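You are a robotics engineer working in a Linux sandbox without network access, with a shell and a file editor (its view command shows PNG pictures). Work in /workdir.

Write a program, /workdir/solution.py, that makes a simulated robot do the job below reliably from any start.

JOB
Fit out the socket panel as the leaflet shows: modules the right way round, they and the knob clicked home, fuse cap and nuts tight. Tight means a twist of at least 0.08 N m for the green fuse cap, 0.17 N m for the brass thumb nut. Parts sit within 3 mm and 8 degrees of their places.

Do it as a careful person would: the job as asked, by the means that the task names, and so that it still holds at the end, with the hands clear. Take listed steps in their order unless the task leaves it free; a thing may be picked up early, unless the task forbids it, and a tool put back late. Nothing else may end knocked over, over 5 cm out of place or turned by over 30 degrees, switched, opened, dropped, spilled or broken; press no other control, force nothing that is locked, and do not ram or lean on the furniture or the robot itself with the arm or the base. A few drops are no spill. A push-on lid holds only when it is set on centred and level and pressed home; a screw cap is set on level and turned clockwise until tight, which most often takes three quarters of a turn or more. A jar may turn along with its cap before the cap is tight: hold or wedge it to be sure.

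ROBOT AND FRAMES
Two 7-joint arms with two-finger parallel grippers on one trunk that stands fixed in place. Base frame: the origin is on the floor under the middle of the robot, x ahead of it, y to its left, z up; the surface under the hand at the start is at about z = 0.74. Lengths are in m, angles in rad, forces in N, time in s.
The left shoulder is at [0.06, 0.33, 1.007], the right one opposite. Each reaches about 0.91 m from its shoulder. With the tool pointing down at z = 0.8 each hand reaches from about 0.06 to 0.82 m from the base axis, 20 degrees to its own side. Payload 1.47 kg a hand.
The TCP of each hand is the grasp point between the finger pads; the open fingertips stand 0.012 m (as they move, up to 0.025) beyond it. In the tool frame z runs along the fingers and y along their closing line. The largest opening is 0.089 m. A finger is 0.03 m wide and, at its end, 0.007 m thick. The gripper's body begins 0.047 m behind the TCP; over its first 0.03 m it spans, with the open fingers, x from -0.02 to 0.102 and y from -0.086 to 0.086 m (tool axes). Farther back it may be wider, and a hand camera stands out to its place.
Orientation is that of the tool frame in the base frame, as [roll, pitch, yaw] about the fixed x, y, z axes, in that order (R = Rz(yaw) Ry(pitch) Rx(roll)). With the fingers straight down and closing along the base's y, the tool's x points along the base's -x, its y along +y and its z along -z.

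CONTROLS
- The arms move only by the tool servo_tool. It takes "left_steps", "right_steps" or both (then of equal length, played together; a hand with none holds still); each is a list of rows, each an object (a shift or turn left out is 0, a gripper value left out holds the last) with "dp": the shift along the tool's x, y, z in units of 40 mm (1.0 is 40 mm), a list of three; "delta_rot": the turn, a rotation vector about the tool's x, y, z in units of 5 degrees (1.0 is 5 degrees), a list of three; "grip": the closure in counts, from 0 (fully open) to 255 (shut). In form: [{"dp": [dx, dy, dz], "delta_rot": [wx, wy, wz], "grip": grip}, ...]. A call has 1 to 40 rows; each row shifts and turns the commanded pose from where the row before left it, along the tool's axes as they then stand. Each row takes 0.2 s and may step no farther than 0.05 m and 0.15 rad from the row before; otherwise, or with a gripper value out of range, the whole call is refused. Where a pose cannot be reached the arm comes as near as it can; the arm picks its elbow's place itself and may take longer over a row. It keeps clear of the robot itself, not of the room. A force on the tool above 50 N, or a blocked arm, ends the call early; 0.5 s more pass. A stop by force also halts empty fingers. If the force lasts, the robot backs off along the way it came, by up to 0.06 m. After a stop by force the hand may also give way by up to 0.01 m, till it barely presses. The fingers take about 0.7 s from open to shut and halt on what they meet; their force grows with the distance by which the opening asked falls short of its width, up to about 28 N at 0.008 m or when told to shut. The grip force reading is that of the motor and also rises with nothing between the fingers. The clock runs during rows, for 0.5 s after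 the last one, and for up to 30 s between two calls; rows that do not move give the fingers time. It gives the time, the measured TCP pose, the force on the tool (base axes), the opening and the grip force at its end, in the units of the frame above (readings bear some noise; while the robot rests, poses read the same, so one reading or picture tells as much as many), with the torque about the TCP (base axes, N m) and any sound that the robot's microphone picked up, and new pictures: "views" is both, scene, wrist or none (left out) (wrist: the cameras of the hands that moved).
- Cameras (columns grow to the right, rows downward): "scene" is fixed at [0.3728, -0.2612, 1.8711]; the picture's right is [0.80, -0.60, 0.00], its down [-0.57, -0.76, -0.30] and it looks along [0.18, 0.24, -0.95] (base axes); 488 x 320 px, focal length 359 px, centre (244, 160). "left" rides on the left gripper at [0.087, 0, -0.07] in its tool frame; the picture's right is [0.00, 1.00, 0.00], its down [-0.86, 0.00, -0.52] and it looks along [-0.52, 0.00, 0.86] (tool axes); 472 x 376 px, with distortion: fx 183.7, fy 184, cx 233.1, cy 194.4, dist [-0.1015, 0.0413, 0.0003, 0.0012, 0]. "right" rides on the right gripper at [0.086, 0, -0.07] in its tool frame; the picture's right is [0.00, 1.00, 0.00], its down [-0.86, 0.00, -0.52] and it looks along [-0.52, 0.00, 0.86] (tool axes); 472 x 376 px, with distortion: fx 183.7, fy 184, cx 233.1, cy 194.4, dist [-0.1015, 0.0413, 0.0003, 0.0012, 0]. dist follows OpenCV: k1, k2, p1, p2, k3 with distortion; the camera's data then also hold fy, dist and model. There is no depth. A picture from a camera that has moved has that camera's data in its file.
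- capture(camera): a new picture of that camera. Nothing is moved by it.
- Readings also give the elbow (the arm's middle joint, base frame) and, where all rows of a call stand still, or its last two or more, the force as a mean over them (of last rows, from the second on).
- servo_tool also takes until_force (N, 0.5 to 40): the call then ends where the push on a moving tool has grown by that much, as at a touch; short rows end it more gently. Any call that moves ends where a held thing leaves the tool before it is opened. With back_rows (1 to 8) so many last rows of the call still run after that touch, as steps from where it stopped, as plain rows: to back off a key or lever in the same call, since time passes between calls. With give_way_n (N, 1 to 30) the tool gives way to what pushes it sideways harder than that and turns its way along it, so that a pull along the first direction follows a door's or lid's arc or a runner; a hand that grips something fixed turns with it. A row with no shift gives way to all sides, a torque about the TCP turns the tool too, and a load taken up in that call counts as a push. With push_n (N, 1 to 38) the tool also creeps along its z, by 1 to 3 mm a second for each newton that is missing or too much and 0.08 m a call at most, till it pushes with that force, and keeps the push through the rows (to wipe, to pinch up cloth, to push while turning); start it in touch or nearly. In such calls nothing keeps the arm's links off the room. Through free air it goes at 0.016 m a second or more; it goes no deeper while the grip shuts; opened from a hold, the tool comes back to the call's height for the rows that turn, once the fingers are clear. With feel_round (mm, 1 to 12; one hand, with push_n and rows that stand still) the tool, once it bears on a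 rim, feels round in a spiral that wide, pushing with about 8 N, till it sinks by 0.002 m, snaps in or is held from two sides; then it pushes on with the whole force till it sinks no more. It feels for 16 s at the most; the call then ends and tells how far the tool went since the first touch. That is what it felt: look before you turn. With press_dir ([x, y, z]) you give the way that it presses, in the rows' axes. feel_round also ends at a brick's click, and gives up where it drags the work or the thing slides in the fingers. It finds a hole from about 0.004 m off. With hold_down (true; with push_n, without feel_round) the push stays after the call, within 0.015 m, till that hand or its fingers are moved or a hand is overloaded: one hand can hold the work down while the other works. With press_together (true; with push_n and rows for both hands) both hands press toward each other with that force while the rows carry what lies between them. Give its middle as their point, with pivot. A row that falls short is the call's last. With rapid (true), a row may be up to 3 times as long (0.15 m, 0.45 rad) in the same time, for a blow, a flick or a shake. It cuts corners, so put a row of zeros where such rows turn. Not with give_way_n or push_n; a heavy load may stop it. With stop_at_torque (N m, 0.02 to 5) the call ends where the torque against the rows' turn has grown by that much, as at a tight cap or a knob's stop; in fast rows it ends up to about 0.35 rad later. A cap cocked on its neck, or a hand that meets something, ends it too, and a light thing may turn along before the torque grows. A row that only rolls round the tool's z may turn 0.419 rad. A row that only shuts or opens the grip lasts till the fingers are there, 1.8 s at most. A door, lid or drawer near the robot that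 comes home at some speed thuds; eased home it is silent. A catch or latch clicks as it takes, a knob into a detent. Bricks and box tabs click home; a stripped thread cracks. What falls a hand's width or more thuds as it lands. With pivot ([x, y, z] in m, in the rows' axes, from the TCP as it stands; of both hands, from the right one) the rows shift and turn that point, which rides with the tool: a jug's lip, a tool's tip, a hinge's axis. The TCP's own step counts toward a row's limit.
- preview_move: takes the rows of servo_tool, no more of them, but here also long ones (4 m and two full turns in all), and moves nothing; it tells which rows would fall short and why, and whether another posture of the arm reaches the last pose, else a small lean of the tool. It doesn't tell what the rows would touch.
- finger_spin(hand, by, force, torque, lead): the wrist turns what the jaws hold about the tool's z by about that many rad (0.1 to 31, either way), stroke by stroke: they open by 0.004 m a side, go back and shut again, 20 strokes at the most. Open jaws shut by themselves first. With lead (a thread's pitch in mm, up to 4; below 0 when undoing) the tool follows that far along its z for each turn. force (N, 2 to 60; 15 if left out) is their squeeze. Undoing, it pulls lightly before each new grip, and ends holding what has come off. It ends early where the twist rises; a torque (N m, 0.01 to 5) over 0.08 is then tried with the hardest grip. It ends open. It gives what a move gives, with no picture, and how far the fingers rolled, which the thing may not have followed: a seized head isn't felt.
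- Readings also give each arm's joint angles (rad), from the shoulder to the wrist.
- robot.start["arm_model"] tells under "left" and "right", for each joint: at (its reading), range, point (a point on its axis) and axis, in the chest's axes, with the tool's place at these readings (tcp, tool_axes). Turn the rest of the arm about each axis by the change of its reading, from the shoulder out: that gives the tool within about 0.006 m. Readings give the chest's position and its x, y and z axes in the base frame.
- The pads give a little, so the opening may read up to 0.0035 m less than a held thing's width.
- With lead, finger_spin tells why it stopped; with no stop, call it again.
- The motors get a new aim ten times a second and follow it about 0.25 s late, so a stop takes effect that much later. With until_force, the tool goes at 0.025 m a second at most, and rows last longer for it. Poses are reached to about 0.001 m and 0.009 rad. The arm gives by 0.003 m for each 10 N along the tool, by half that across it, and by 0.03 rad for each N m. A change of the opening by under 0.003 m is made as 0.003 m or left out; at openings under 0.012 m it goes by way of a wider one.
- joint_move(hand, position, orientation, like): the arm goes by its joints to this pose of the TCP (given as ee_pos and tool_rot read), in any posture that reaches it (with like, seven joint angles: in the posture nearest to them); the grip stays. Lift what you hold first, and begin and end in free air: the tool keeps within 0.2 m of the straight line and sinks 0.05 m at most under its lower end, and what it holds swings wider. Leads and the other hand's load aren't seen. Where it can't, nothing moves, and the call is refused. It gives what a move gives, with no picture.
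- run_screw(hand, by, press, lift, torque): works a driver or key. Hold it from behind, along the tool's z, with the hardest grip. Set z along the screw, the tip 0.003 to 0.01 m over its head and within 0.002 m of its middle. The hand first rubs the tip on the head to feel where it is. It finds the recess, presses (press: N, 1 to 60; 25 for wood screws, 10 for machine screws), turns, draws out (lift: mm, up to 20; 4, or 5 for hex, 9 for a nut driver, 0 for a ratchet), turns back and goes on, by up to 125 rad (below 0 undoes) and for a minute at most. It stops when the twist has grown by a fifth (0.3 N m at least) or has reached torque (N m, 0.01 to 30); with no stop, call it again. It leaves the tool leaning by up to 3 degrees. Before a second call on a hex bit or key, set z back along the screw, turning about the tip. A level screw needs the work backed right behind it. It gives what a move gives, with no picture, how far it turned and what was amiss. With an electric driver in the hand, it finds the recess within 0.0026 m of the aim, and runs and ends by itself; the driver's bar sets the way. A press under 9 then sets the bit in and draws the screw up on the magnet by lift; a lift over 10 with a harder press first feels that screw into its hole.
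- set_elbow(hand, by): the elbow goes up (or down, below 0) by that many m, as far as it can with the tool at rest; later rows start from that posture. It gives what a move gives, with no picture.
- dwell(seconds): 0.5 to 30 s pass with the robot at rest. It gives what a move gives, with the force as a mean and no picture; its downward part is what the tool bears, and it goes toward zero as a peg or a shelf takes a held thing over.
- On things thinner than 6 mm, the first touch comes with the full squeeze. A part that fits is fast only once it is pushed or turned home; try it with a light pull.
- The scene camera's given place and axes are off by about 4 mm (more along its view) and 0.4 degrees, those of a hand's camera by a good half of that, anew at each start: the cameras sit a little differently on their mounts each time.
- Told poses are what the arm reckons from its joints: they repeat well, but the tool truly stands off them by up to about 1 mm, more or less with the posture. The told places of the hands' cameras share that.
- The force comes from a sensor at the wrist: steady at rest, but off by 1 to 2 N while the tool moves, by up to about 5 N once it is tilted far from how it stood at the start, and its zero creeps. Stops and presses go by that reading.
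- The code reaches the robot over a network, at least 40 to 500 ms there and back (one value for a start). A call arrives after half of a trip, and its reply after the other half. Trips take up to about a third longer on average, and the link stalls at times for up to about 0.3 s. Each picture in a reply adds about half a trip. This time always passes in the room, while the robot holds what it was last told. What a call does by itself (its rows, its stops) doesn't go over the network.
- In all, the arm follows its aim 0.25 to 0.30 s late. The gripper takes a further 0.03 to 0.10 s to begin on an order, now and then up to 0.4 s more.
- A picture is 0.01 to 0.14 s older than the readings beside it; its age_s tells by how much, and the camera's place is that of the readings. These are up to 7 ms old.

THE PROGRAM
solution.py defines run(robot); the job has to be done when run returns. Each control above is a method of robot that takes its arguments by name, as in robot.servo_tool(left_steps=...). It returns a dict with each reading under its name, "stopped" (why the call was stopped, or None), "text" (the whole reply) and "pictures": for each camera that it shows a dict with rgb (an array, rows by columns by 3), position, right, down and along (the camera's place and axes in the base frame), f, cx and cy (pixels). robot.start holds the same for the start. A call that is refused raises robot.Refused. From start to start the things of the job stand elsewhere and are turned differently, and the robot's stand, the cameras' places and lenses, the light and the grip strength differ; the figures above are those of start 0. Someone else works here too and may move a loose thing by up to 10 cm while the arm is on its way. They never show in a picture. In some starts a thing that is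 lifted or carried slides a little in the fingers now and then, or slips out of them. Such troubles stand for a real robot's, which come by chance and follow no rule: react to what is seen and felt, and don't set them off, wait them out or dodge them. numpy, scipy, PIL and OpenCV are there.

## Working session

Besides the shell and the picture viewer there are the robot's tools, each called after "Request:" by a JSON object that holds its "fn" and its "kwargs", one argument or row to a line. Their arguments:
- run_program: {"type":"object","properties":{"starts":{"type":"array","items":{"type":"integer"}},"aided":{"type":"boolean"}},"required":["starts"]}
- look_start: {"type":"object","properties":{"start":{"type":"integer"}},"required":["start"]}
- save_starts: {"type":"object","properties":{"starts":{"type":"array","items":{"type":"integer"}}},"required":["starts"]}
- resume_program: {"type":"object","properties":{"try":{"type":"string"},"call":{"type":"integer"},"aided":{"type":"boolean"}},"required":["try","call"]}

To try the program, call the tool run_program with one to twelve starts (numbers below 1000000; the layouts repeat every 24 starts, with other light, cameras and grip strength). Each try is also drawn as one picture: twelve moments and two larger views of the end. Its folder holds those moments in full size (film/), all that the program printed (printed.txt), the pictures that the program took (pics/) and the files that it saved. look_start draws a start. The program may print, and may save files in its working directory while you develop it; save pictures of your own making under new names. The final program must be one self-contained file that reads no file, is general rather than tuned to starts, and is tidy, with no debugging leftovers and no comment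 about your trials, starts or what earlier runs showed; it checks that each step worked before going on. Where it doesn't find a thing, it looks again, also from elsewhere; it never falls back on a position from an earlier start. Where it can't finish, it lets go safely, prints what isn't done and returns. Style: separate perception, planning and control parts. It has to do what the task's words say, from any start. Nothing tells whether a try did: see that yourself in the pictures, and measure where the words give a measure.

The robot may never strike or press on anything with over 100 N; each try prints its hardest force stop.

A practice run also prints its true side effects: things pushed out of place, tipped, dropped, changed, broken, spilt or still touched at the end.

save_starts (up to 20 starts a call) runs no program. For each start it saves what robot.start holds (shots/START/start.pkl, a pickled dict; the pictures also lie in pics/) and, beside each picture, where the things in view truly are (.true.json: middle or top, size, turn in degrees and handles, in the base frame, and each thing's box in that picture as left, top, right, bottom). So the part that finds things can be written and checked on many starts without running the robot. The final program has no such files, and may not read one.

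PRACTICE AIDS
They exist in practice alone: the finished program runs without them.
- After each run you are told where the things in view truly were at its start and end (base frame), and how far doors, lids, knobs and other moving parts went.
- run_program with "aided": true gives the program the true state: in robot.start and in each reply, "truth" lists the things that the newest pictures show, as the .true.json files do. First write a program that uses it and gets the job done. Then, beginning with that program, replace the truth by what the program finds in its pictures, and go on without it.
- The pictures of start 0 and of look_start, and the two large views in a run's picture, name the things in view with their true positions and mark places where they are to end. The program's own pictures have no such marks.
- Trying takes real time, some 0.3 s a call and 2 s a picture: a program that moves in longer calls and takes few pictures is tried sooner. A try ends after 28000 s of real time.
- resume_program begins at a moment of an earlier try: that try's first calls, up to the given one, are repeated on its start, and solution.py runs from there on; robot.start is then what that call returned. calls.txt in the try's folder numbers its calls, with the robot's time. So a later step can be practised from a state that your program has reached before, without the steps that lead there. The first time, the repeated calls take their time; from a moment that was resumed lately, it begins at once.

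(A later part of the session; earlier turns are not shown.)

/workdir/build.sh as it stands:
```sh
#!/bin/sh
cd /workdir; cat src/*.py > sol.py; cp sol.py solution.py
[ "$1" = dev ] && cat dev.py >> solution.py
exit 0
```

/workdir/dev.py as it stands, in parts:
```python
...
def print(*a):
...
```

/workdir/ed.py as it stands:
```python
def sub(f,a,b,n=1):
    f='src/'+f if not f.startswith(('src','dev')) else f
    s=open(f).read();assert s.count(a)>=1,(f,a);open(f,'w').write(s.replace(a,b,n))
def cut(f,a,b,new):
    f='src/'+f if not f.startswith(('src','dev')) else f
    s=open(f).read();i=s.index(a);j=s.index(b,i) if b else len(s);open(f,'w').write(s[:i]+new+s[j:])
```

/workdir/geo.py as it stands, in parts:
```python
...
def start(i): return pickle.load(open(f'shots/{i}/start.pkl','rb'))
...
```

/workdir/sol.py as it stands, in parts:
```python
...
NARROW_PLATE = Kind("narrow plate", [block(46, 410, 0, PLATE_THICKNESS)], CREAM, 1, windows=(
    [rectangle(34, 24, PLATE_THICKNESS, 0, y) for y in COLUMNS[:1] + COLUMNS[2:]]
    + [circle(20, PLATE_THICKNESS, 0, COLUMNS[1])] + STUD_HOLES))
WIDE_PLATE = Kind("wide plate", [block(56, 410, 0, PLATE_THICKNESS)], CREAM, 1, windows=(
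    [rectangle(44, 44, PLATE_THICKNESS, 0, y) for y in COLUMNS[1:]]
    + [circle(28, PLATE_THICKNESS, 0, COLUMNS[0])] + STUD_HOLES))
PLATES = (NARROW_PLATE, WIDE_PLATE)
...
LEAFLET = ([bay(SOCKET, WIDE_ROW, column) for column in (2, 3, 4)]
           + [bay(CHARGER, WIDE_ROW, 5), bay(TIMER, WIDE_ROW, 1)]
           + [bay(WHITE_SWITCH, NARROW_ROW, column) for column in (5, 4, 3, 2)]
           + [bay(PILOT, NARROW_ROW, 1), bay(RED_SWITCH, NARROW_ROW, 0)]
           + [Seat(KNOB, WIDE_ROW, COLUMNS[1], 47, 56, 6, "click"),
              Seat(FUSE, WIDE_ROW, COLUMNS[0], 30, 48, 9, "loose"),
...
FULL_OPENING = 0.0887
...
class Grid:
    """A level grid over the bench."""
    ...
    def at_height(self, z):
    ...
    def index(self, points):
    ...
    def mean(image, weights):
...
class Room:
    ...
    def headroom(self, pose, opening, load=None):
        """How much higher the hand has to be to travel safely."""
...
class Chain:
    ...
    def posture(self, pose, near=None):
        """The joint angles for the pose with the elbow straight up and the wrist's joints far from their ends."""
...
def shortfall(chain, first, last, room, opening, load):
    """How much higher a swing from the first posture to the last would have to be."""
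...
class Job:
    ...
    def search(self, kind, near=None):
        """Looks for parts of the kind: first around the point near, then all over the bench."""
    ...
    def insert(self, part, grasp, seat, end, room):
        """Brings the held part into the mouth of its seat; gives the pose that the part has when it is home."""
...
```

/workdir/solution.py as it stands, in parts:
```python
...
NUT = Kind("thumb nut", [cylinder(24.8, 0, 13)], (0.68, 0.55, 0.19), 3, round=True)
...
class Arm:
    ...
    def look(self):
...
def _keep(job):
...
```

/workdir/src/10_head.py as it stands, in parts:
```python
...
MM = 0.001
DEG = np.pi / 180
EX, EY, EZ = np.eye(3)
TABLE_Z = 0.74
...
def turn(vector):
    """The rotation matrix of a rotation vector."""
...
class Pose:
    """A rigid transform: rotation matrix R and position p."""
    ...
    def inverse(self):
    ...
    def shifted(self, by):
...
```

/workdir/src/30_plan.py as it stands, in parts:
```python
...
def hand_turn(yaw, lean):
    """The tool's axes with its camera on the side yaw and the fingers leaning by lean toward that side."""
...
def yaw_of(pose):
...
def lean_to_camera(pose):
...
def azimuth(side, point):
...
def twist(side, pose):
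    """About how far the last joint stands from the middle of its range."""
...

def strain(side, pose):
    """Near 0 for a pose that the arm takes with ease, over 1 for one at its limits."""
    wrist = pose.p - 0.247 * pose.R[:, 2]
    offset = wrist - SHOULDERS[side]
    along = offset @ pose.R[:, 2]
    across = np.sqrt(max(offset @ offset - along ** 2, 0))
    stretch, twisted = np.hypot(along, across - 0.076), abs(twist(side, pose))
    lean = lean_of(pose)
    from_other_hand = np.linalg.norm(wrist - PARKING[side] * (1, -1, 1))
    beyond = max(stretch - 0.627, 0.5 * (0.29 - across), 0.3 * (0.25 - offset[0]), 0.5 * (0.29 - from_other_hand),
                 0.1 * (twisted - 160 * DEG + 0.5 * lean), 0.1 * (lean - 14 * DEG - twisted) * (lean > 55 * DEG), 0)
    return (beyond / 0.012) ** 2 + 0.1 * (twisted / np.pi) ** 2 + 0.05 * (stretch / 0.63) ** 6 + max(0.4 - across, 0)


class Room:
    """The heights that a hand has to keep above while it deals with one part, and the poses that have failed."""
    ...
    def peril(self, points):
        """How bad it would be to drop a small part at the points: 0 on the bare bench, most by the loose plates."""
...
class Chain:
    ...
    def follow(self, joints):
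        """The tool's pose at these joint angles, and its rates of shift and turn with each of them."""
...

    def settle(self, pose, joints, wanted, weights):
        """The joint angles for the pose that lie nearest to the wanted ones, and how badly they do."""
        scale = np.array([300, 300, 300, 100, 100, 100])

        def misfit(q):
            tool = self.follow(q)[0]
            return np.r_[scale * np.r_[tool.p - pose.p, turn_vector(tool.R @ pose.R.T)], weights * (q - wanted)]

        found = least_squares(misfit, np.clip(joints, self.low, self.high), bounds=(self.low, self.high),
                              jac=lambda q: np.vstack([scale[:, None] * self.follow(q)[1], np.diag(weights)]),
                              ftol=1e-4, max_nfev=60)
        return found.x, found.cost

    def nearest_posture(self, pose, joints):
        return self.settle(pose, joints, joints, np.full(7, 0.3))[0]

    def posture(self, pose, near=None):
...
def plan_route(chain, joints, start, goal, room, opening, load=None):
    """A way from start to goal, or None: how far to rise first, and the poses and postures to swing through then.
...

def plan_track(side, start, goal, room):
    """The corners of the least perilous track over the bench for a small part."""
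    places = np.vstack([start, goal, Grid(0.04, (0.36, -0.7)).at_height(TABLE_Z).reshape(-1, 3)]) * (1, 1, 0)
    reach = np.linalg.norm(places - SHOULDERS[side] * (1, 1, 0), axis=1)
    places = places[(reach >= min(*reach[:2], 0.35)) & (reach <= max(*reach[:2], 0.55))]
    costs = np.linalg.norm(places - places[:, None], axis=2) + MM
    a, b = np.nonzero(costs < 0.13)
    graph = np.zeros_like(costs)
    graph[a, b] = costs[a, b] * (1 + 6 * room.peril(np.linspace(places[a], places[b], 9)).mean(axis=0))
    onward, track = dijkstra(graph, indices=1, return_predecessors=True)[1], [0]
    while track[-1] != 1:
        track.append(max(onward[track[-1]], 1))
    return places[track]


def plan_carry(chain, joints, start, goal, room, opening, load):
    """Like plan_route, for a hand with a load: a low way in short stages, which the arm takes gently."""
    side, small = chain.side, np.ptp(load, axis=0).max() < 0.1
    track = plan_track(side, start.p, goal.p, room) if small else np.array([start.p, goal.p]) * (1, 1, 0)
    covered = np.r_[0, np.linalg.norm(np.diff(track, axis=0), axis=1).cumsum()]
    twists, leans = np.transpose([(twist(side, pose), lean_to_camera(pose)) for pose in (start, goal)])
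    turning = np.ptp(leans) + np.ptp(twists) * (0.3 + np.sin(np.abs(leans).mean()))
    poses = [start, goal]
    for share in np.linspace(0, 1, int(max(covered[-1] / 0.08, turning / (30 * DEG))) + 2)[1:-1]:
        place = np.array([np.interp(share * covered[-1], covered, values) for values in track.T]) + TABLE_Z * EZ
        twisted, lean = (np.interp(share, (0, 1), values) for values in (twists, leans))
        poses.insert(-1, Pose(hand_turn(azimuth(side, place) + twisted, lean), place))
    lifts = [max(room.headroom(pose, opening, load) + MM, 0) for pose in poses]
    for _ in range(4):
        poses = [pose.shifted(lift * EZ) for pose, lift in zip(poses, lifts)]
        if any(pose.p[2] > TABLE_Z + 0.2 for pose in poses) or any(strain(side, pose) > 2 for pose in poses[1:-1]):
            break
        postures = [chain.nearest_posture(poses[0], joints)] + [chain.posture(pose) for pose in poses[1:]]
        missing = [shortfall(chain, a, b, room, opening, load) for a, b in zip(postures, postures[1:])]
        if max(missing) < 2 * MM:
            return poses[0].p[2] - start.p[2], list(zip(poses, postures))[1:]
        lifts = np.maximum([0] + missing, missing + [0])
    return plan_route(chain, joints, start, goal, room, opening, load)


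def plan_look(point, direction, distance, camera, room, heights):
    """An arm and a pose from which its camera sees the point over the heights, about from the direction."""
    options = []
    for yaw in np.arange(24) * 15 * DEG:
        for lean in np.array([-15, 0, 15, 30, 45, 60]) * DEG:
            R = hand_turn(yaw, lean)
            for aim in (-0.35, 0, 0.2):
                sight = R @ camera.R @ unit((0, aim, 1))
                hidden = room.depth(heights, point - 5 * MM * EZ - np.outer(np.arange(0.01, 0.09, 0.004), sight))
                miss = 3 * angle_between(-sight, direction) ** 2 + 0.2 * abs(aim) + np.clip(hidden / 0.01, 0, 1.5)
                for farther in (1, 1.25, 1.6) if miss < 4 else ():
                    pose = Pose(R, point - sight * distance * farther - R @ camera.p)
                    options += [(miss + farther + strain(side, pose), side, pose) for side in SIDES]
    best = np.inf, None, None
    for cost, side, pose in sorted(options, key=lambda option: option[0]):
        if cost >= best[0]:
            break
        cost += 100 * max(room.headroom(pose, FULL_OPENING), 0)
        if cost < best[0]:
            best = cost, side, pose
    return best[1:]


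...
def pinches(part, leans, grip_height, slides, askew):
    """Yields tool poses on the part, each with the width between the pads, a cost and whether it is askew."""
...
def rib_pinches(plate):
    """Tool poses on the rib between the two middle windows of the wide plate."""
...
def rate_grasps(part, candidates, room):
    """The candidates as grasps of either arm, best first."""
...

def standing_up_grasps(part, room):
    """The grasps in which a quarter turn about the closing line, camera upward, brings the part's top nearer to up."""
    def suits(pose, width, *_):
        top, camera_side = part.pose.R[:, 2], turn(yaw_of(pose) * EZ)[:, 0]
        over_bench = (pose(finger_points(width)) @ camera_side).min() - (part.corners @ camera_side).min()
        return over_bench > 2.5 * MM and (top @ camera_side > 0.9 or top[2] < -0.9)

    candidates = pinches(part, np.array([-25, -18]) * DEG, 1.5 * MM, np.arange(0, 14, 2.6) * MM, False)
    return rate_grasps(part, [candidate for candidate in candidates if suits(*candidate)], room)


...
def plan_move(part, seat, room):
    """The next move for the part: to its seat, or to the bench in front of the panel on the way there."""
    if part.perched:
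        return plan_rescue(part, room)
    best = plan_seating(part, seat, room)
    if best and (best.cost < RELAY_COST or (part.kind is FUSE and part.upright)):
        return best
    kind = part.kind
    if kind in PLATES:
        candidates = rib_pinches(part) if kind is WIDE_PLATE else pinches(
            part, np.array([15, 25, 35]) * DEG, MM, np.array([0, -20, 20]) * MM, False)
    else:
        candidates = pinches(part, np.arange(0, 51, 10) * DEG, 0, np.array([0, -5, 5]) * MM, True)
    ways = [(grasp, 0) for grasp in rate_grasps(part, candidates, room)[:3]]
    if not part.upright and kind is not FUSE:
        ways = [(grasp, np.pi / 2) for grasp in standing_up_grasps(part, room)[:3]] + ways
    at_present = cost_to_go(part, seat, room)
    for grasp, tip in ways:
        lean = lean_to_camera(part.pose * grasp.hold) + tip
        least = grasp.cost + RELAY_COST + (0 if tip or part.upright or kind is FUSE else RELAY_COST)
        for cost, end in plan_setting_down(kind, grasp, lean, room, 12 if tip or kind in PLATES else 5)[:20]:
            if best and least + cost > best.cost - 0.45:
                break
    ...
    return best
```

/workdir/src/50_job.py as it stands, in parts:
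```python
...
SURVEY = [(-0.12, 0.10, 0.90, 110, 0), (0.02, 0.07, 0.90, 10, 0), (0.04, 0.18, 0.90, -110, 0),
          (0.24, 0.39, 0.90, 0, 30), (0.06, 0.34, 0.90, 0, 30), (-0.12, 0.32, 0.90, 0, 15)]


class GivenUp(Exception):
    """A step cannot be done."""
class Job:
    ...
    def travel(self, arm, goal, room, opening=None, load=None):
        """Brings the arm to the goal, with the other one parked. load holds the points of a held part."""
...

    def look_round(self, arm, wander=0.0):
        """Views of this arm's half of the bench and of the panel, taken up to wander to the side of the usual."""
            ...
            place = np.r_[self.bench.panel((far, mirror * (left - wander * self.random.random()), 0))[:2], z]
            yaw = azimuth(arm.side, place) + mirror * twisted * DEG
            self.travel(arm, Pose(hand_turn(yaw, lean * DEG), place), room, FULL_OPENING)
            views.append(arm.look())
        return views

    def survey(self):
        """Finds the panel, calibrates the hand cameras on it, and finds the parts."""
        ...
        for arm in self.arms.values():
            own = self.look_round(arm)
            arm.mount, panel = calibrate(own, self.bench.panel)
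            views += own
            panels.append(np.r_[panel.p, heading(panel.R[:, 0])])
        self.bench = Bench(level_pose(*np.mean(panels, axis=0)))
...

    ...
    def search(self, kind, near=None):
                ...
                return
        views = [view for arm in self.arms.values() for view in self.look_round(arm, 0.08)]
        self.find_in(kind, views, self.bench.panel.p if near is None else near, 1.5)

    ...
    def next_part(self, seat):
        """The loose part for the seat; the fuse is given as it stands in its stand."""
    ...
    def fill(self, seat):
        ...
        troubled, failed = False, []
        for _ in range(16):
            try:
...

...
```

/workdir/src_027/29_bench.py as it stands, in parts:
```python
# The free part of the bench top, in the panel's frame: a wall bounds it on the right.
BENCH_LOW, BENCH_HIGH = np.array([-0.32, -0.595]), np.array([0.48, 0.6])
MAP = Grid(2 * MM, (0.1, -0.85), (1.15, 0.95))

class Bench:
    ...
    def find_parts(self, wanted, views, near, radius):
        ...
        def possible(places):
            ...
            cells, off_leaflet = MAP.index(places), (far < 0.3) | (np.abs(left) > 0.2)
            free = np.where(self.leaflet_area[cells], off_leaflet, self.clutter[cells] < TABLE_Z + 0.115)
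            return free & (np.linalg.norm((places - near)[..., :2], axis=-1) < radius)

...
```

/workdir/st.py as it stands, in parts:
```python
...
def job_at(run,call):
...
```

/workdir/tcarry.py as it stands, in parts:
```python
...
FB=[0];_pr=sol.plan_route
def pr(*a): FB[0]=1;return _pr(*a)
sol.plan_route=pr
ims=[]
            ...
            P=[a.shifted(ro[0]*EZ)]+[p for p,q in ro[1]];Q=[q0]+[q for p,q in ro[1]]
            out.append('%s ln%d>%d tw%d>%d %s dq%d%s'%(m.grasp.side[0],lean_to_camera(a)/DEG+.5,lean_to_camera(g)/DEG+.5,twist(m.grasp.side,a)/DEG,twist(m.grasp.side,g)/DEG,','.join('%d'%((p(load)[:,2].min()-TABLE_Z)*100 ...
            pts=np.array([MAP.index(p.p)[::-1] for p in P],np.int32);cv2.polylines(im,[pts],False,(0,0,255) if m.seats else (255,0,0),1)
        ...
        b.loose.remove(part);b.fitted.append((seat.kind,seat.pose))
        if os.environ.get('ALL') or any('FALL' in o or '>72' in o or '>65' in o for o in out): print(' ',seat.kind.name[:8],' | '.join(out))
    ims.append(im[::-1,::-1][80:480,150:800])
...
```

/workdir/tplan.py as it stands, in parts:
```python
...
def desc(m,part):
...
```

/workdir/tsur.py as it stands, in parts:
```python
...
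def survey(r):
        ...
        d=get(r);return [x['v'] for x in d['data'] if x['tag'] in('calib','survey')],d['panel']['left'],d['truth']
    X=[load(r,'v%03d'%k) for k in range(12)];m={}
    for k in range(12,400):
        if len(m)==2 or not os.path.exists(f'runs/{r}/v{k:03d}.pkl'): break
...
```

View /workdir/v/a.png

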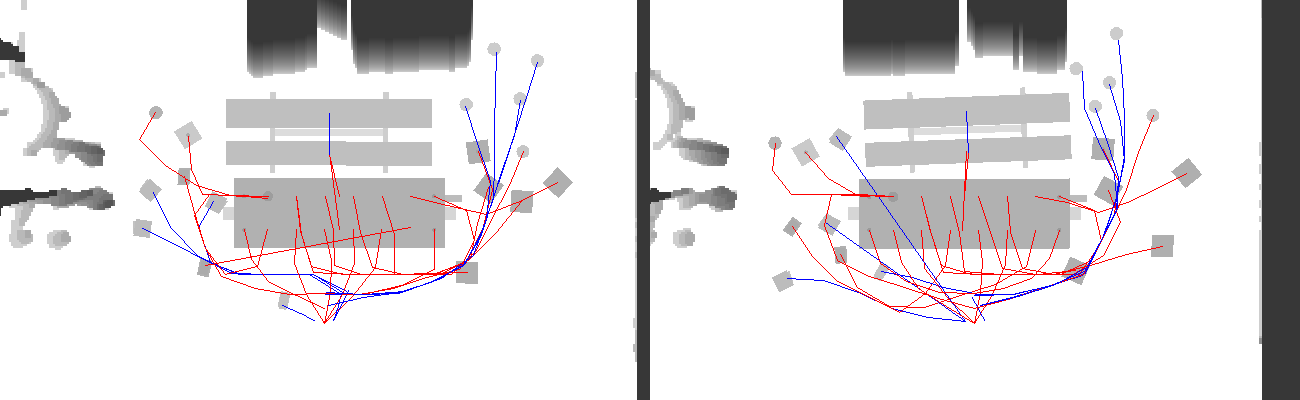

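```bash
cd /workdir && cat > e.py <<'E'
from ed import *
cut('30_plan.py','def plan_track(','    lifts = [max(room.headroom','''def plan_track(side, start, goal, room):
    """The corners of the track between the tool's poses on which a small part is least in peril."""
    twisted, lean = (twist(side, start) + twist(side, goal)) / 2, lean_to_camera(start)
    places = [place for place in Grid(0.04, (0.36, -0.7)).at_height(TABLE_Z + 0.08).reshape(-1, 3)
              if strain(side, hand_pose(side, place, twisted, lean)) < 0.6]
    places = np.array([start.p, goal.p] + places) * (1, 1, 0)
    lengths = np.linalg.norm(places - places[:, None], axis=2) + MM
    costs, (a, b) = 30 * lengths, np.nonzero(lengths < 0.13)
    costs[a, b] = lengths[a, b] * (1 + 6 * room.peril(np.linspace(places[a], places[b], 9)).mean(axis=0))
    onward, track = dijkstra(costs, indices=1, return_predecessors=True)[1], [0]
    while track[-1] != 1:
        track.append(onward[track[-1]])
    return places[track]


def stages(side, start, goal, track):
    """The tool's poses, a short way apart, as it twists along the track and then leans over at its end."""
    covered = np.r_[0, np.linalg.norm(np.diff(track, axis=0), axis=1).cumsum()]
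    twists, leans = np.transpose([(twist(side, pose), lean_to_camera(pose)) for pose in (start, goal)])
    turning = np.ptp(twists) * (0.3 + np.sin(abs(leans[0])))
    poses = [start]
    for share in np.linspace(0, 1, int(max(covered[-1] / 0.08, turning / (35 * DEG))) + 2)[1:]:
        place = np.array([np.interp(share * covered[-1], covered, values) for values in track.T]) + TABLE_Z * EZ
        poses.append(hand_pose(side, place, np.interp(share, (0, 1), twists), leans[0]))
    for lean in np.linspace(*leans, round(np.ptp(leans) / (30 * DEG)) + 1)[1:]:
        poses.append(hand_pose(side, poses[-1].p, twists[1], lean))
    return poses[:-1] + [goal]


def plan_carry(chain, joints, start, goal, room, opening, load):
    """Like plan_route, for a hand with a load: a low way in short stages, which the arm takes gently."""
    side, small = chain.side, np.ptp(load, axis=0).max() < 0.1
    track = plan_track(side, start, goal, room) if small else np.array([start.p, goal.p]) * (1, 1, 0)
    poses = stages(side, start, goal, track)
''')
sub('30_plan.py','''def strain(side, pose):''','''def hand_pose(side, place, twisted, lean):
    return Pose(hand_turn(azimuth(side, place) + twisted, lean), place)


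def strain(side, pose):''')
sub('30_plan.py','''    if kind in PLATES:
        candidates = rib_pinches(part) if kind is WIDE_PLATE else pinches(
            part, np.array([15, 25, 35]) * DEG, MM, np.array([0, -20, 20]) * MM, False)
    else:
        candidates = pinches(part, np.arange(0, 51, 10) * DEG, 0, np.array([0, -5, 5]) * MM, True)
    ways = [(grasp, 0) for grasp in rate_grasps(part, candidates, room)[:3]]
''','''    ways = [(grasp, 0) for grasp in fetching_grasps(part, room)[:3]]
''')
sub('30_plan.py','''def standing_up_grasps(''','''def fetching_grasps(part, room):
    """The grasps for moving the part as it lies; one that lies close by something is taken by the pads' edges."""
    def rated(leans, slides, grip_height=0.0):
        candidates = pinches(part, np.array(leans) * DEG, grip_height, np.array(slides) * MM, part.kind not in PLATES)
        return rate_grasps(part, candidates, room)

    if part.kind is WIDE_PLATE:
        return rate_grasps(part, rib_pinches(part), room)
    if part.kind is NARROW_PLATE:
        return rated((15, 25, 35), (0, -20, 20), MM)
    grasps = rated(range(0, 51, 10), (0, -5, 5))
    if grasps and grasps[0].cost > 0.8:
        grasps += rated((0, 15, 30), (-8, 8, -11, 11, -13.5, 13.5))
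    return sorted(grasps, key=lambda grasp: grasp.cost)


def standing_up_grasps(''')
sub('50_job.py','''            yaw = azimuth(arm.side, place) + mirror * twisted * DEG
            self.travel(arm, Pose(hand_turn(yaw, lean * DEG), place), room, FULL_OPENING)
''','''            self.travel(arm, hand_pose(arm.side, place, mirror * twisted * DEG, lean * DEG), room, FULL_OPENING)
''')
sub('50_job.py','for _ in range(16):','for _ in range(24):')
E
python3 e.py && ./build.sh dev && python3 tcarry.py 027_start24 027_start31 027_start27 027_start25 027_start26 027_start28 027_start29 027_start30 027_start19 027_start20; cat > e.py <<'E'
from st import *
from tplan import desc
import time
job=job_at('027_start27',251);b=job.bench;part=job.next_part(LEAFLET[9]);room=Room(b,part);t=time.time();m=plan_move(part,LEAFLET[9],room);print(desc(m,part),time.time()-t)
for g in fetching_grasps(part,room)[:5]:
    q=part.pose*g.hold;print('%.2f'%g.cost,g.askew,'yaw %d lean %d'%(yaw_of(q)/DEG,lean_to_camera(q)/DEG),q.inverse()(part.centre)*1000,g.width,g.opening)
E
python3 e.py
```

```text
027_start24
  white sw l ln0>0 tw74>2 45,45,45,45,45,45,45 dq13 | r ln-17>72 tw93>57 45,51,54,57,57 dq53 | r ln0>0 tw-34>-24 45,45,45,48 dq14
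  white sw l ln0>0 tw-102>2 45,45,45,45,45,45,45 dq17 | r ln-17>72 tw93>57 45,51,54,57,57 dq53 | r ln0>0 tw55>-120 45,45,47,51 dq58
  white sw l ln10>10 tw46>-13 45,45,45,45,45,45,45 dq16 | r ln-17>72 tw-98>57 45,45,45,51,54,57,57 dq53 | l ln0>0 tw-115>35 45,44,48,48 dq50
  pilot li l ln-17>72 tw-154>-57 46,46,50,53,56,56 dq53 | l ln0>0 tw4>0 45,45,45,48 dq14
027_start31
  white sw l ln-17>72 tw64>-57 45,45,45,45,45,52,54,57,57 dq53 | r ln0>0 tw115>-29 45,45,47,51 dq48
  white sw l ln-17>72 tw-70>-57 45,45,45,45,45,52,54,57,57 dq53 | r ln0>0 tw115>-34 45,45,48,48 dq50
  pilot li l ln0>0 tw-9>14 45,45,45,45 dq8 | r ln-17>72 tw104>57 45,50,53,56,56 dq53 | l ln0>0 tw4>-4 45,45,45,48 dq15
  red swit l ln-17>72 tw62>-57 45,44,44,44,44,44,44,52,54,57,57 dq53 | l ln0>0 tw-55>109 45,45,45,48,48 dq41
027_start27
  pilot li l ln0>0 tw81>-1 48,45,45,45,45,45,45 dq13 | l ln-17>72 tw-104>-57 45,50,53,56,56 dq53 | l ln0>0 tw4>0 45,45,45,45,48 dq13
027_start25
  white sw l ln-17>72 tw56>-57 45,45,45,45,45,45,52,54,57,57 dq53 | r ln0>0 tw25>-108 45,45,45,48,48 dq33
  white sw l ln-17>72 tw-91>-57 45,45,45,45,45,45,52,54,57,57 dq53 | r ln0>0 tw115>-35 45,45,48,48 dq50
  pilot li l ln0>0 tw27>-1 54,80,73,54,45 dq15 | l ln-17>72 tw-135>-57 45,45,50,53,56,56 dq53 | l ln0>0 tw4>0 45,45,45,48 dq14
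  red swit l ln0>0 tw18>13 70,70 dq36 FALLBACK | r ln-17>72 tw104>57 45,52,54,57,57 dq53 | l ln0>0 tw64>24 45,45,45,48 dq14
027_start26
  white sw l ln-17>72 tw63>-57 45,45,45,45,52,54,57,57 dq53 | r ln0>0 tw25>-109 45,45,45,47,51 dq33
  white sw l ln0>0 tw84>-1 54,55 dq85 FALLBACK | r ln-17>72 tw1>57 45,52,54,57,57 dq53 | r ln0>0 tw55>-115 45,45,45,48 dq56
  white sw l ln0>0 tw-106>13 45,45,45,45,45,45,45 dq20 | r ln-17>72 tw104>57 45,52,54,57,57 dq53 | r ln0>0 tw55>-120 45,45,47,51 dq58
  pilot li l ln0>0 tw-16>-16 45,45,45,45,45,45 dq12 | l ln-17>72 tw-105>-57 45,50,53,56,56 dq53 | l ln0>0 tw4>4 45,45,45,48 dq14
  red swit l ln-17>72 tw61>-57 45,45,45,45,45,52,54,57,57 dq53 | l ln0>0 tw-55>119 45,45,47,51 dq58
  fuse cap l ln30>30 tw-4>-61 54,89 dq98 FALLBACK | l ln0>0 tw-1>-3 45,51,74,83 dq15
027_start28
  socket r ln0>0 tw96>72 45,45,45,45,48,48,48 dq17
  white sw l ln0>0 tw-29>13 45,45,45,45,45,45 dq13 | r ln-17>72 tw105>57 45,52,54,57,57 dq53 | r ln0>0 tw-34>-19 45,45,45,47,51 dq11
  white sw r ln50>50 tw-12>62 120,120 dq182 FALLBACK | r ln0>0 tw-28>-30 44,47,51 dq10
  pilot li l ln10>10 tw10>-16 45,45,45,45,45,45,45,45,45 dq29 | r ln-17>72 tw-102>58 45,45,45,50,53,56,56 dq53 | l ln0>0 tw4>4 45,45,45,48 dq14
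  red swit l ln-17>72 tw-14>-81 119,70 dq134 FALLBACK | r ln0>0 tw93>-39 45,45,45,48 dq44
  wide pla r ln20>20 tw-19>-22 45,44,45 dq15 | r ln0>0 tw67>65 45,85,85 dq13
027_start29
  white sw l ln-17>72 tw-94>-57 45,45,45,45,52,54,57,57 dq53 | r ln0>0 tw115>-29 45,45,47,51 dq48
  white sw l ln-17>72 tw-116>-57 45,45,45,45,45,45,52,54,57,57 dq53 | l ln0>0 tw-55>120 45,45,47,51 dq58
  pilot li l ln40>40 tw-30>-61 45,45,85,105,101,45,45,45,45,45,45 dq26 | r ln-17>72 tw120>57 45,45,50,53,56,56 dq53 | l ln0>0 tw4>-4 45,45,45,48 dq15
  fuse cap l ln50>50 tw-1>-74 54,160 dq122 FALLBACK | l ln0>0 tw1>2 45,45,48,71,82 dq16
027_start30
  white sw l ln-17>72 tw64>-57 45,45,45,45,45,45,52,54,57,57 dq53 | r ln0>0 tw115>-34 45,45,47,51 dq50
  pilot li l ln-24>65 tw-77>-60 89,120 dq107 FALLBACK | l ln0>0 tw1>-4 45,45,45,48 dq13
  red swit l ln-17>72 tw135>-57 45,45,45,45,45,45,45,52,54,57,57 dq53 | l ln0>0 tw-55>109 45,45,45,47,51 dq41
027_start19
  white sw l ln-17>72 tw2>-57 45,45,45,45,52,54,57,57 dq53 | r ln0>0 tw25>-113 45,45,45,48 dq46
  pilot li l ln-17>72 tw-140>-57 45,45,45,45,45,45,50,53,56,56 dq53 | l ln0>0 tw4>-4 45,45,45,48 dq15
027_start20
  white sw l ln-17>72 tw-26>-57 45,45,45,45,45,45,52,54,57,57 dq53 | r ln0>0 tw115>-33 45,45,47,51 dq49
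  pilot li l ln40>40 tw90>-61 45,45,83,102,52,95,76,45 dq165 | r ln-17>72 tw120>77 45,50,54,54,52 dq45 | l ln0>0 tw-7>5 45,45,45,45,48 dq14
  red swit l ln-17>72 tw78>-57 45,45,45,45,45,45,45,52,54,57,57 dq53 | l ln0>0 tw-55>104 45,45,45,45,48 dq39
L(51,35 tw81 ln0)ask w36+4 g1.15->(40,0 tw-1 ln0) 3.32 0.7134902477264404
1.15 True yaw 84 lean 0 [-8.      0.3882 17.2242] 0.035757837944077095 0.044757837944077096
1.16 True yaw 264 lean 0 [ 8.     -0.3882 17.2242] 0.035757837944077095 0.044757837944077096
1.18 True yaw 84 lean 0 [-11.       0.3882  17.2242] 0.035757837944077095 0.044757837944077096
1.19 True yaw 264 lean 0 [11.     -0.3882 17.2242] 0.035757837944077095 0.044757837944077096
1.20 True yaw 264 lean 14 [ 7.2163 -0.3882 22.9125] 0.035757837944077095 0.044757837944077096
```

```bash
cd /workdir && cat >> tcarry.py <<'E'
E
python3 - <<'E'
s=open('/workdir/tcarry.py').read()
s=s.replace("def pr(*a): FB[0]=1;return _pr(*a)","""def pr(ch,q,a,g,room,w,load):
    FB[0]=1;P=stages(ch.side,a,g,plan_track(ch.side,a,g,room));P=[p.shifted(max(room.headroom(p,w,load),0)*EZ) for p in P];Q=[ch.posture(p) for p in P]
    print('   FB',' '.join('(%d %d %d s%.1f q5 %d)'%(*p.p*100,strain(ch.side,p),q[4]/DEG) for p,q in zip(P,Q)),[int(1000*shortfall(ch,x,y,room,w,load)) for x,y in zip(Q,Q[1:])])
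    return _pr(ch,q,a,g,room,w,load)""").replace("any('FALL' in o or '>72' in o or '>65' in o for o in out)","any('FALL' in o or re.search(r'dq\\d\\d\\d',o) for o in out)")
open('/workdir/tcarry.py','w').write(s)
E
python3 tcarry.py 027_start25 027_start26 027_start28 027_start29 027_start30 027_start20 | cut -c1-330
```

```text
027_start25
   FB (66 21 81 s0.0 q5 0) (67 28 81 s0.0 q5 0) (66 35 81 s0.0 q5 0) (60 36 102 s0.0 q5 0) (54 32 81 s0.0 q5 0) (49 27 81 s0.0 q5 0) (45 21 81 s0.0 q5 0) (42 14 81 s0.0 q5 0) (40 7 81 s0.0 q5 0) (40 0 81 s0.0 q5 0) [0, 0, 50, 86, 0, 0, 0, 0, 0]
  red swit l ln0>0 tw18>13 70,70 dq36 FALLBACK | r ln-17>72 tw104>57 45,52,54,57,57 dq53 | l ln0>0 tw64>24 45,45,45,48 dq14
027_start26
   FB (47 31 81 s0.0 q5 0) (51 27 102 s0.0 q5 0) (51 21 81 s0.0 q5 0) (45 18 81 s0.0 q5 0) (42 12 81 s0.0 q5 0) (40 6 81 s0.0 q5 0) (40 0 81 s0.0 q5 0) [150, 72, 0, 0, 0, 0]
  white sw l ln0>0 tw84>-1 54,55 dq85 FALLBACK | r ln-17>72 tw1>57 45,52,54,57,57 dq53 | r ln0>0 tw55>-115 45,45,45,48 dq56
   FB (85 18 82 s0.0 q5 3) (80 24 82 s0.0 q5 11) (75 30 90 s0.0 q5 18) (69 32 99 s0.0 q5 22) (62 28 102 s0.0 q5 25) (56 24 82 s0.0 q5 63) (49 20 82 s0.0 q5 65) (43 15 82 s0.1 q5 63) (40 8 82 s0.0 q5 58) (40 0 82 s0.0 q5 52) [0, 0, 4, 18, 151, 0, 0, 0, 0]
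  fuse cap l ln30>30 tw-4>-61 54,89 dq98 FALLBACK | l ln0>0 tw-1>-3 45,51,74,83 dq15
027_start28
   FB (85 -12 84 s0.0 q5 -35) (87 -20 97 s0.0 q5 -16) (87 -27 100 s0.0 q5 -4) (87 -35 82 s0.0 q5 2) (87 -43 82 s0.0 q5 10) (83 -49 82 s0.0 q5 2) (76 -47 82 s0.0 q5 -37) (69 -43 82 s0.0 q5 -74) (64 -38 82 s0.1 q5 -74) (61 -30 82 s0.0 q5 102) (59 -23 84 s0.0 q5 93) (56 -16 84 s0.0 q5 86) (53 -8 84 s0.0 q5 80) (47 -4 82 s0.0 q5 77)
  white sw r ln50>50 tw-12>62 120,120 dq182 FALLBACK | r ln0>0 tw-28>-30 44,47,51 dq10
   FB (65 17 81 s0.0 q5 -3) (58 19 81 s0.0 q5 -6) (50 22 81 s0.0 q5 -9) (42 20 81 s0.0 q5 -13) (36 17 81 s0.0 q5 -16) (36 9 81 s0.0 q5 -19) (35 1 81 s0.2 q5 -21) (35 -6 81 s9.3 q5 -22) (35 -6 82 s0.0 q5 17) (35 -6 82 s0.0 q5 50) (35 -6 81 s0.0 q5 64) [0, 0, 0, 0, 0, 0, 0, 8, 11, 9]
  red swit l ln-17>72 tw-14>-81 119,70 dq134 FALLBACK | r ln0>0 tw93>-39 45,45,45,48 dq44
027_start29
   FB (91 37 81 s0.0 q5 2) (83 37 81 s0.1 q5 -16) (76 38 81 s0.1 q5 -53) (69 35 84 s0.0 q5 -73) (62 33 81 s0.1 q5 -70) (55 31 81 s0.1 q5 -81) (50 26 81 s0.1 q5 94) (47 20 82 s0.1 q5 84) (45 13 81 s0.0 q5 76) (41 6 81 s0.0 q5 69) (37 0 81 s0.0 q5 62) [5, 0, 3, 8, 2, 177, 2, 0, 0, 0]
  fuse cap l ln50>50 tw-1>-74 54,160 dq122 FALLBACK 1.5s | l ln0>0 tw1>2 45,45,48,71,82 dq16
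  thumb nu r ln30>30 tw-50>61 45,45,47,47,46,45,45,45,45 dq130 | l ln0>0 tw-1>0 45,45,45,51,75 dq13
027_start30
   FB (46 16 81 s0.0 q5 -29) (43 12 81 s0.0 q5 -26) (40 7 81 s0.0 q5 -24) (37 2 81 s2.3 q5 -22) (37 2 82 s0.0 q5 7) (37 2 82 s0.0 q5 60) (37 2 81 s0.0 q5 82) [0, 0, 0, 8, 6, 13]
  pilot li l ln-24>65 tw-77>-60 89,120 dq107 FALLBACK | l ln0>0 tw1>-4 45,45,45,48 dq13
  thumb nu r ln50>50 tw6>74 54,54,45,89,89,45,45,45,45,45 dq179 | l ln0>0 tw1>-47 45,45,45,45,45,45,50,74 dq14
027_start20
  pilot li l ln40>40 tw90>-61 45,45,83,102,52,95,76,45 dq165 | r ln-17>72 tw120>77 45,50,54,54,52 dq45 | l ln0>0 tw-7>5 45,45,45,45,48 dq14
```

```bash
cd /workdir && cat > e.py <<'E'
from ed import *
cut('30_plan.py','def plan_track(','def plan_look(','''def plan_track(side, start, goal, room, opening):
    """The corners of the track between the tool's poses on which a small part is least in peril."""
    def passable(place):
        gone, left = (np.linalg.norm(place - pose.p) for pose in (start, goal))
        pose = hand_pose(side, place, np.interp(gone, (0, gone + left), twists), max(lean_to_camera(start), 0))
        return strain(side, pose) < 0.6 and room.headroom(pose, opening) < 0.05

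    twists = twist(side, start), twist(side, goal)
    places = filter(passable, Grid(0.04, (0.36, -0.7)).at_height(TABLE_Z + 0.08).reshape(-1, 3))
    places = np.array([start.p, goal.p, *places]) * (1, 1, 0)
    lengths = np.linalg.norm(places - places[:, None], axis=2) + MM
    costs, (a, b) = 30 * lengths, np.nonzero(lengths < 0.095)
    costs[a, b] = lengths[a, b] * (1 + 6 * room.peril(np.linspace(places[a], places[b], 7)).mean(axis=0))
    onward, track = dijkstra(costs, indices=1, return_predecessors=True)[1], [0]
    while track[-1] != 1:
        track.append(onward[track[-1]])
    return places[track]


def plan_carry(chain, joints, start, goal, room, opening, load):
    """Like plan_route, for a hand with a load: a low way in short stages, which the arm takes gently."""
    side, final, small = chain.side, chain.posture(goal), np.ptp(load, axis=0).max() < 0.1
    track = plan_track(side, start, goal, room, opening) if small else np.array([start.p, goal.p]) * (1, 1, 0)
    covered = np.r_[0, np.linalg.norm(np.diff(track, axis=0), axis=1).cumsum()]
    turning = np.abs(final - joints)[4:] / np.array([25, 25, 60]) / DEG
    shares = np.linspace(0, 1, int(max(covered[-1] / 0.08, *turning)) + 2)
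    poses, postures = [start, goal], [joints + share * (final - joints) for share in shares]
    for share, posture in zip(shares[1:-1], postures[1:-1]):
        place = np.array([np.interp(share * covered[-1], covered, values) for values in track.T])
        swung = chain.follow(posture)[0]
        R = turn((azimuth(side, place) - azimuth(side, swung.p)) * EZ) @ swung.R
        poses.insert(-1, Pose(R, place + TABLE_Z * EZ))
    lifts = [max(room.headroom(pose, opening, load) + MM, 0) for pose in poses]
    for _ in range(4):
        poses = [pose.shifted(lift * EZ) for pose, lift in zip(poses, lifts)]
        if any(pose.p[2] > TABLE_Z + 0.2 for pose in poses):
            break
        postures = [chain.nearest_posture(pose, q, 0 < share < 1) for pose, q, share in zip(poses, postures, shares)]
        poses[1:-1] = [chain.follow(posture)[0] for posture in postures[1:-1]]
        missing = [shortfall(chain, a, b, room, opening, load) for a, b in zip(postures, postures[1:])]
        if max(missing) < 2 * MM:
            return poses[0].p[2] - start.p[2], list(zip(poses, postures))[1:]
        lifts = np.maximum([0] + missing, missing + [0])
    return plan_route(chain, joints, start, goal, room, opening, load)


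''')
sub('30_plan.py','''    def nearest_posture(self, pose, joints):
        return self.settle(pose, joints, joints, np.full(7, 0.3))[0]
''','''    def nearest_posture(self, pose, joints, loosely=False):
        """The joint angles for the pose that lie nearest to these; if loosely, the tool's axes may give a little."""
        return self.settle(pose, joints, joints, np.full(7, 0.3), 1 if loosely else 100)[0]
''')
sub('30_plan.py','''    def settle(self, pose, joints, wanted, weights):
        """The joint angles for the pose that lie nearest to the wanted ones, and how badly they do."""
        scale = np.array([300, 300, 300, 100, 100, 100])
''','''    def settle(self, pose, joints, wanted, weights, weight_of_axes=100):
        """The joint angles for the pose that lie nearest to the wanted ones, and how badly they do."""
        scale = np.repeat([300, weight_of_axes], 3)
''')
s=open('tcarry.py').read()
i=s.index('def pr(');j=s.index('sol.plan_route=pr')
s=s[:i]+"def pr(*a): FB[0]=1;return _pr(*a)\n"+s[j:]
s=s.replace("re.search(r'dq\\d\\d\\d',o)","re.search(r'dq\\d\\d\\d|,\\d\\d\\d|,9\\d|STR',o)").replace("' FALLBACK'*FB[0]+","' FALLBACK'*FB[0]+(lambda s:' STRAIN%.0f'%s if s>3 else '')(max(strain(ch.side,p) for p in P))+")
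open('tcarry.py','w').write(s)
E
python3 e.py && ./build.sh dev && python3 tcarry.py 027_start25 027_start26 027_start28 027_start29 027_start30 027_start20 027_start24 027_start31 027_start27 027_start19| cut -c1-230
```

```text
027_start25
  white sw l ln-17>72 tw56>-57 45,45,162,120,58,50,45 dq38 | r ln0>0 tw25>-108 45,44,44,46,51 dq33
  narrow p r ln8>8 tw65>57 45,79,98,76 dq20
  wide pla r ln30>30 tw-22>-25 45,44,45 dq14 | r ln8>8 tw64>60 46,81,102 dq18
027_start26
  white sw l ln-17>72 tw63>-57 45,148,101,59,45 dq55 | r ln0>0 tw25>-109 45,44,44,47,51 dq33
  red swit l ln-17>72 tw61>-57 89,90 dq203 FALLBACK | l ln0>0 tw-55>119 45,44,47,51 dq58
  narrow p r ln0>0 tw68>61 45,78,100,76 dq20
  wide pla r ln20>20 tw-19>-21 45,44,45 dq16 | r ln0>0 tw68>64 46,81,102 dq17
027_start28
  white sw r ln50>50 tw-12>62 104,127,114,133,115,45,44,44,44,45,59,77,65,50,45,45 dq21 | r ln0>0 tw-28>-30 44,44,48,48 dq11
  red swit l ln-17>72 tw-14>-81 45,45,46,150,114,113,61,47,45 dq20 | r ln0>0 tw93>-39 45,44,44,47,51 dq33
  narrow p r ln0>0 tw68>62 54,94,78 dq24
027_start29
  pilot li l ln40>40 tw-30>-61 45,44,84,96,102,49,44,44,44,44,45 dq20 | r ln-17>72 tw120>57 45,47,47,47,46,45 dq26 | l ln0>0 tw4>-4 45,44,44,48 dq14
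  narrow p l ln8>8 tw-61>-56 45,80,101,75 dq22
  wide pla l ln30>30 tw25>25 45,44,45 dq15 | l ln8>8 tw-64>-60 45,80,101 dq21
027_start30
  red swit l ln-17>72 tw135>-57 45,45,45,48,48,59,54,45 dq40 STRAIN10 | l ln0>0 tw-55>109 45,44,44,47,51 dq41
  narrow p l ln8>8 tw-70>-56 45,73,95,78 dq24
  wide pla l ln30>30 tw17>25 45,44,45 dq15 | l ln8>8 tw-64>-60 45,80,101 dq20
027_start20
  red swit l ln-17>72 tw78>-57 45,45,46,48,48,59,58,46,45 dq29 STRAIN7 | l ln0>0 tw-55>104 45,44,44,44,47,51 dq31
  narrow p l ln0>0 tw-68>-61 45,79,101,75 dq20
  wide pla l ln20>20 tw19>22 45,44,45 dq16 | l ln0>0 tw-67>-64 46,80,101 dq18
027_start24
  narrow p r ln0>0 tw62>57 55,95,78 dq29
027_start31
  red swit l ln-17>72 tw62>-57 45,45,48,49,62,63,49,45 dq34 STRAIN5 | l ln0>0 tw-55>109 45,44,44,48,48 dq41
  narrow p l ln8>8 tw-61>-56 56,96,78 dq26
027_start27
  narrow p l ln0>0 tw-68>-65 45,85,92,75 dq18
027_start19
  narrow p l ln15>15 tw-66>-56 45,70,105,78 dq24
  wide pla l ln30>30 tw20>24 45,44,45 dq15 | l ln15>15 tw-66>-59 45,78,100 dq22
```

```bash
cd /workdir && cat > e.py <<'E'
from ed import *
cut('30_plan.py','def plan_carry(','    lifts = [max(room.headroom','''def stages(chain, first, last, track):
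    """Yields poses and postures, a short way apart, between two postures at the ends of the track."""
    covered = np.r_[0, np.linalg.norm(np.diff(track, axis=0)[:, :2], axis=1).cumsum()]
    turning = np.abs(last - first)[4:] / np.array([25, 25, 60]) / DEG
    for share in np.linspace(0, 1, int(max(covered[-1] / 0.08, *turning)) + 2)[1:-1]:
        place = np.r_[[np.interp(share * covered[-1], covered, values) for values in np.transpose(track)[:2]], TABLE_Z]
        posture = first + share * (last - first)
        swung = chain.follow(posture)[0]
        yield Pose(turn((azimuth(chain.side, place) - azimuth(chain.side, swung.p)) * EZ) @ swung.R, place), posture


def plan_carry(chain, joints, start, goal, room, opening, load):
    """Like plan_route, for a hand with a load: a low way in short stages, which the arm takes gently.

    A load that is to be tipped is tipped only where it has arrived.
    """
    side, small = chain.side, np.ptp(load, axis=0).max() < 0.1
    tipped = abs(lean_to_camera(goal) - lean_to_camera(start)) > 45 * DEG
    arrival = hand_pose(side, goal.p, twist(side, goal), 0) if tipped else goal
    track = plan_track(side, start, arrival, room, opening) if small else [start.p, goal.p]
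    there, final = chain.posture(arrival), chain.posture(goal)
    tipping = [(arrival, there), *stages(chain, there, final, [goal.p])] if tipped else []
    poses, postures = zip((start, joints), *stages(chain, joints, there, track), *tipping, (goal, final))
    on_the_way = [0 < k < len(poses) - 1 for k in range(len(poses))]
''')
sub('30_plan.py','''[chain.nearest_posture(pose, q, 0 < share < 1) for pose, q, share in zip(poses, postures, shares)]''','''list(map(chain.nearest_posture, poses, postures, on_the_way))''')
s=open('tcarry.py').read()
s=s.replace("if os.environ.get('ALL') or any(","if os.environ.get('ALL') or seat.kind not in PLATES and any(").replace("|STR'","|STR|tw6.>-57'")
open('tcarry.py','w').write(s)
E
python3 e.py && ./build.sh dev && python3 tcarry.py 027_start25 027_start26 027_start28 027_start29 027_start30 027_start20 027_start24 027_start31 027_start27 027_start19| cut -c1-230
```

```text
027_start25
027_start26
  white sw l ln-17>72 tw63>-57 45,45,45,45,46,47,47,46,45 dq33 | r ln0>0 tw25>-109 45,44,44,47,51 dq33
  red swit l ln-17>72 tw61>-57 45,45,46,45,45,45,46,47,47,46,45 dq33 | l ln0>0 tw-55>119 45,44,47,51 dq58
027_start28
  white sw r ln50>50 tw-12>62 104,127,114,133,115,45,44,44,44,45,59,77,65,50,45,45 dq21 | r ln0>0 tw-28>-30 44,44,48,48 dq11
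027_start29
  pilot li l ln40>40 tw-30>-61 45,44,84,96,102,49,44,44,44,44,45 dq20 | r ln-17>72 tw120>57 45,45,46,47,47,46,45 dq33 | l ln0>0 tw4>-4 45,44,44,48 dq14
027_start30
  white sw l ln-17>72 tw64>-57 45,45,45,45,45,44,46,47,47,46,45 dq33 | r ln0>0 tw115>-34 45,44,47,51 dq50
027_start20
027_start24
027_start31
  white sw l ln-17>72 tw64>-57 45,45,46,45,45,45,46,47,47,46,45 dq33 | r ln0>0 tw115>-29 45,44,47,51 dq48
  red swit l ln-17>72 tw62>-57 45,46,47,47,46,45,45,46,47,47,46,45 dq33 | l ln0>0 tw-55>109 45,44,44,48,48 dq41
027_start27
027_start19
```

View /workdir/v/a.png

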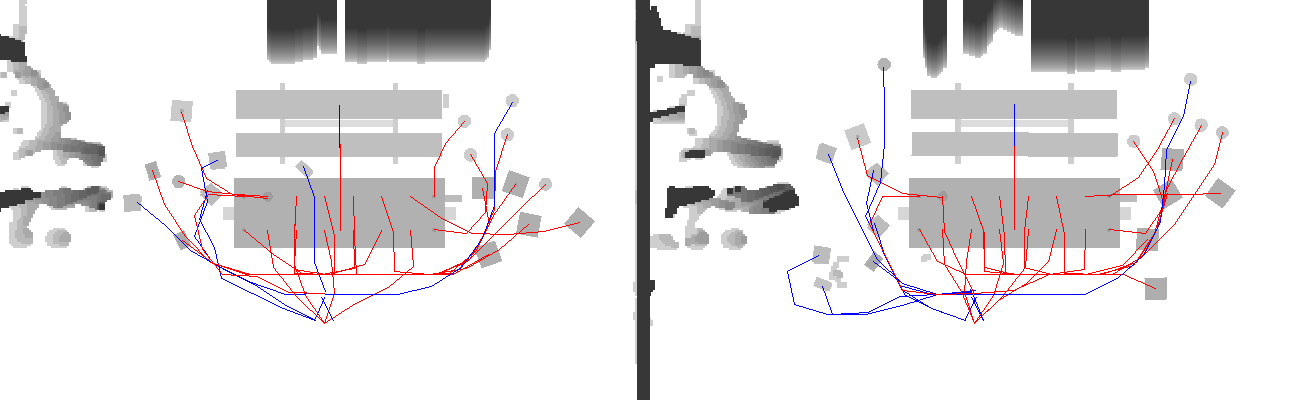

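```bash
cd /workdir && cat > e.py <<'E'
from ed import *
sub('50_job.py','''(-0.12, 0.32, 0.90, 0, 15)]
''','''(-0.12, 0.32, 0.90, 0, 15)]
AFIELD = {"left": [(-0.17, 0.55, 0.92, -15, 0), (-0.19, 0.72, 0.92, 0, 15)], "right": []}
''')
cut('50_job.py','    def look_round(','    def survey(','''    def look_round(self, arm, stops, wander=0.0):
        """Views of this arm's half of the bench from those stops that are clear, or from up to wander beside them."""
        room, views = Room(self.bench), []
        mirror = 1 if arm.side == "left" else -1
        for far, left, z, twisted, lean in stops:
            place = np.r_[self.bench.panel((far, mirror * (left - wander * self.random.random()), 0))[:2], z]
            pose = hand_pose(arm.side, place, mirror * twisted * DEG, lean * DEG)
            if room.headroom(pose, FULL_OPENING) < 0.05:
                self.travel(arm, pose.shifted(max(room.headroom(pose, FULL_OPENING), 0) * EZ), room, FULL_OPENING)
                views.append(arm.look())
        return views

''')
sub('50_job.py','''            own = self.look_round(arm)
''','''            own = self.look_round(arm, SURVEY)
''')
sub('50_job.py','''            views += own
''','''            views += own + self.look_round(arm, AFIELD[arm.side])
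''')
sub('50_job.py','self.look_round(arm, 0.08)','self.look_round(arm, SURVEY + AFIELD[arm.side], 0.08)')
sub('29_bench.py','np.array([0.48, 0.6])','np.array([0.48, 0.95])')
sub('29_bench.py','(1.15, 0.95))','(1.15, 1.15))')
sub('29_bench.py','''            free = np.where(self.leaflet_area[cells], off_leaflet, self.clutter[cells] < TABLE_Z + 0.115)
''','''            low = self.clutter[cells] < TABLE_Z + np.where(left < 0.52, 0.115, MM)  # other kits stand to the left
            free = np.where(self.leaflet_area[cells], off_leaflet, low)
''')
E
python3 e.py && ./build.sh dev && cat >> solution.py <<'E'
def _f(job,seat):
    _keep(job);job.search(NUT);raise GivenUp('survey only')
Job.fill=_f
E
sed -i "s/for k in range(12)\];m={}/for k in range(12 if r[:3]<'028' else 14)];m={}/; s/for k in range(12,400)/for k in range(14,400)/" tsur.py
```

```text
(no output)
```

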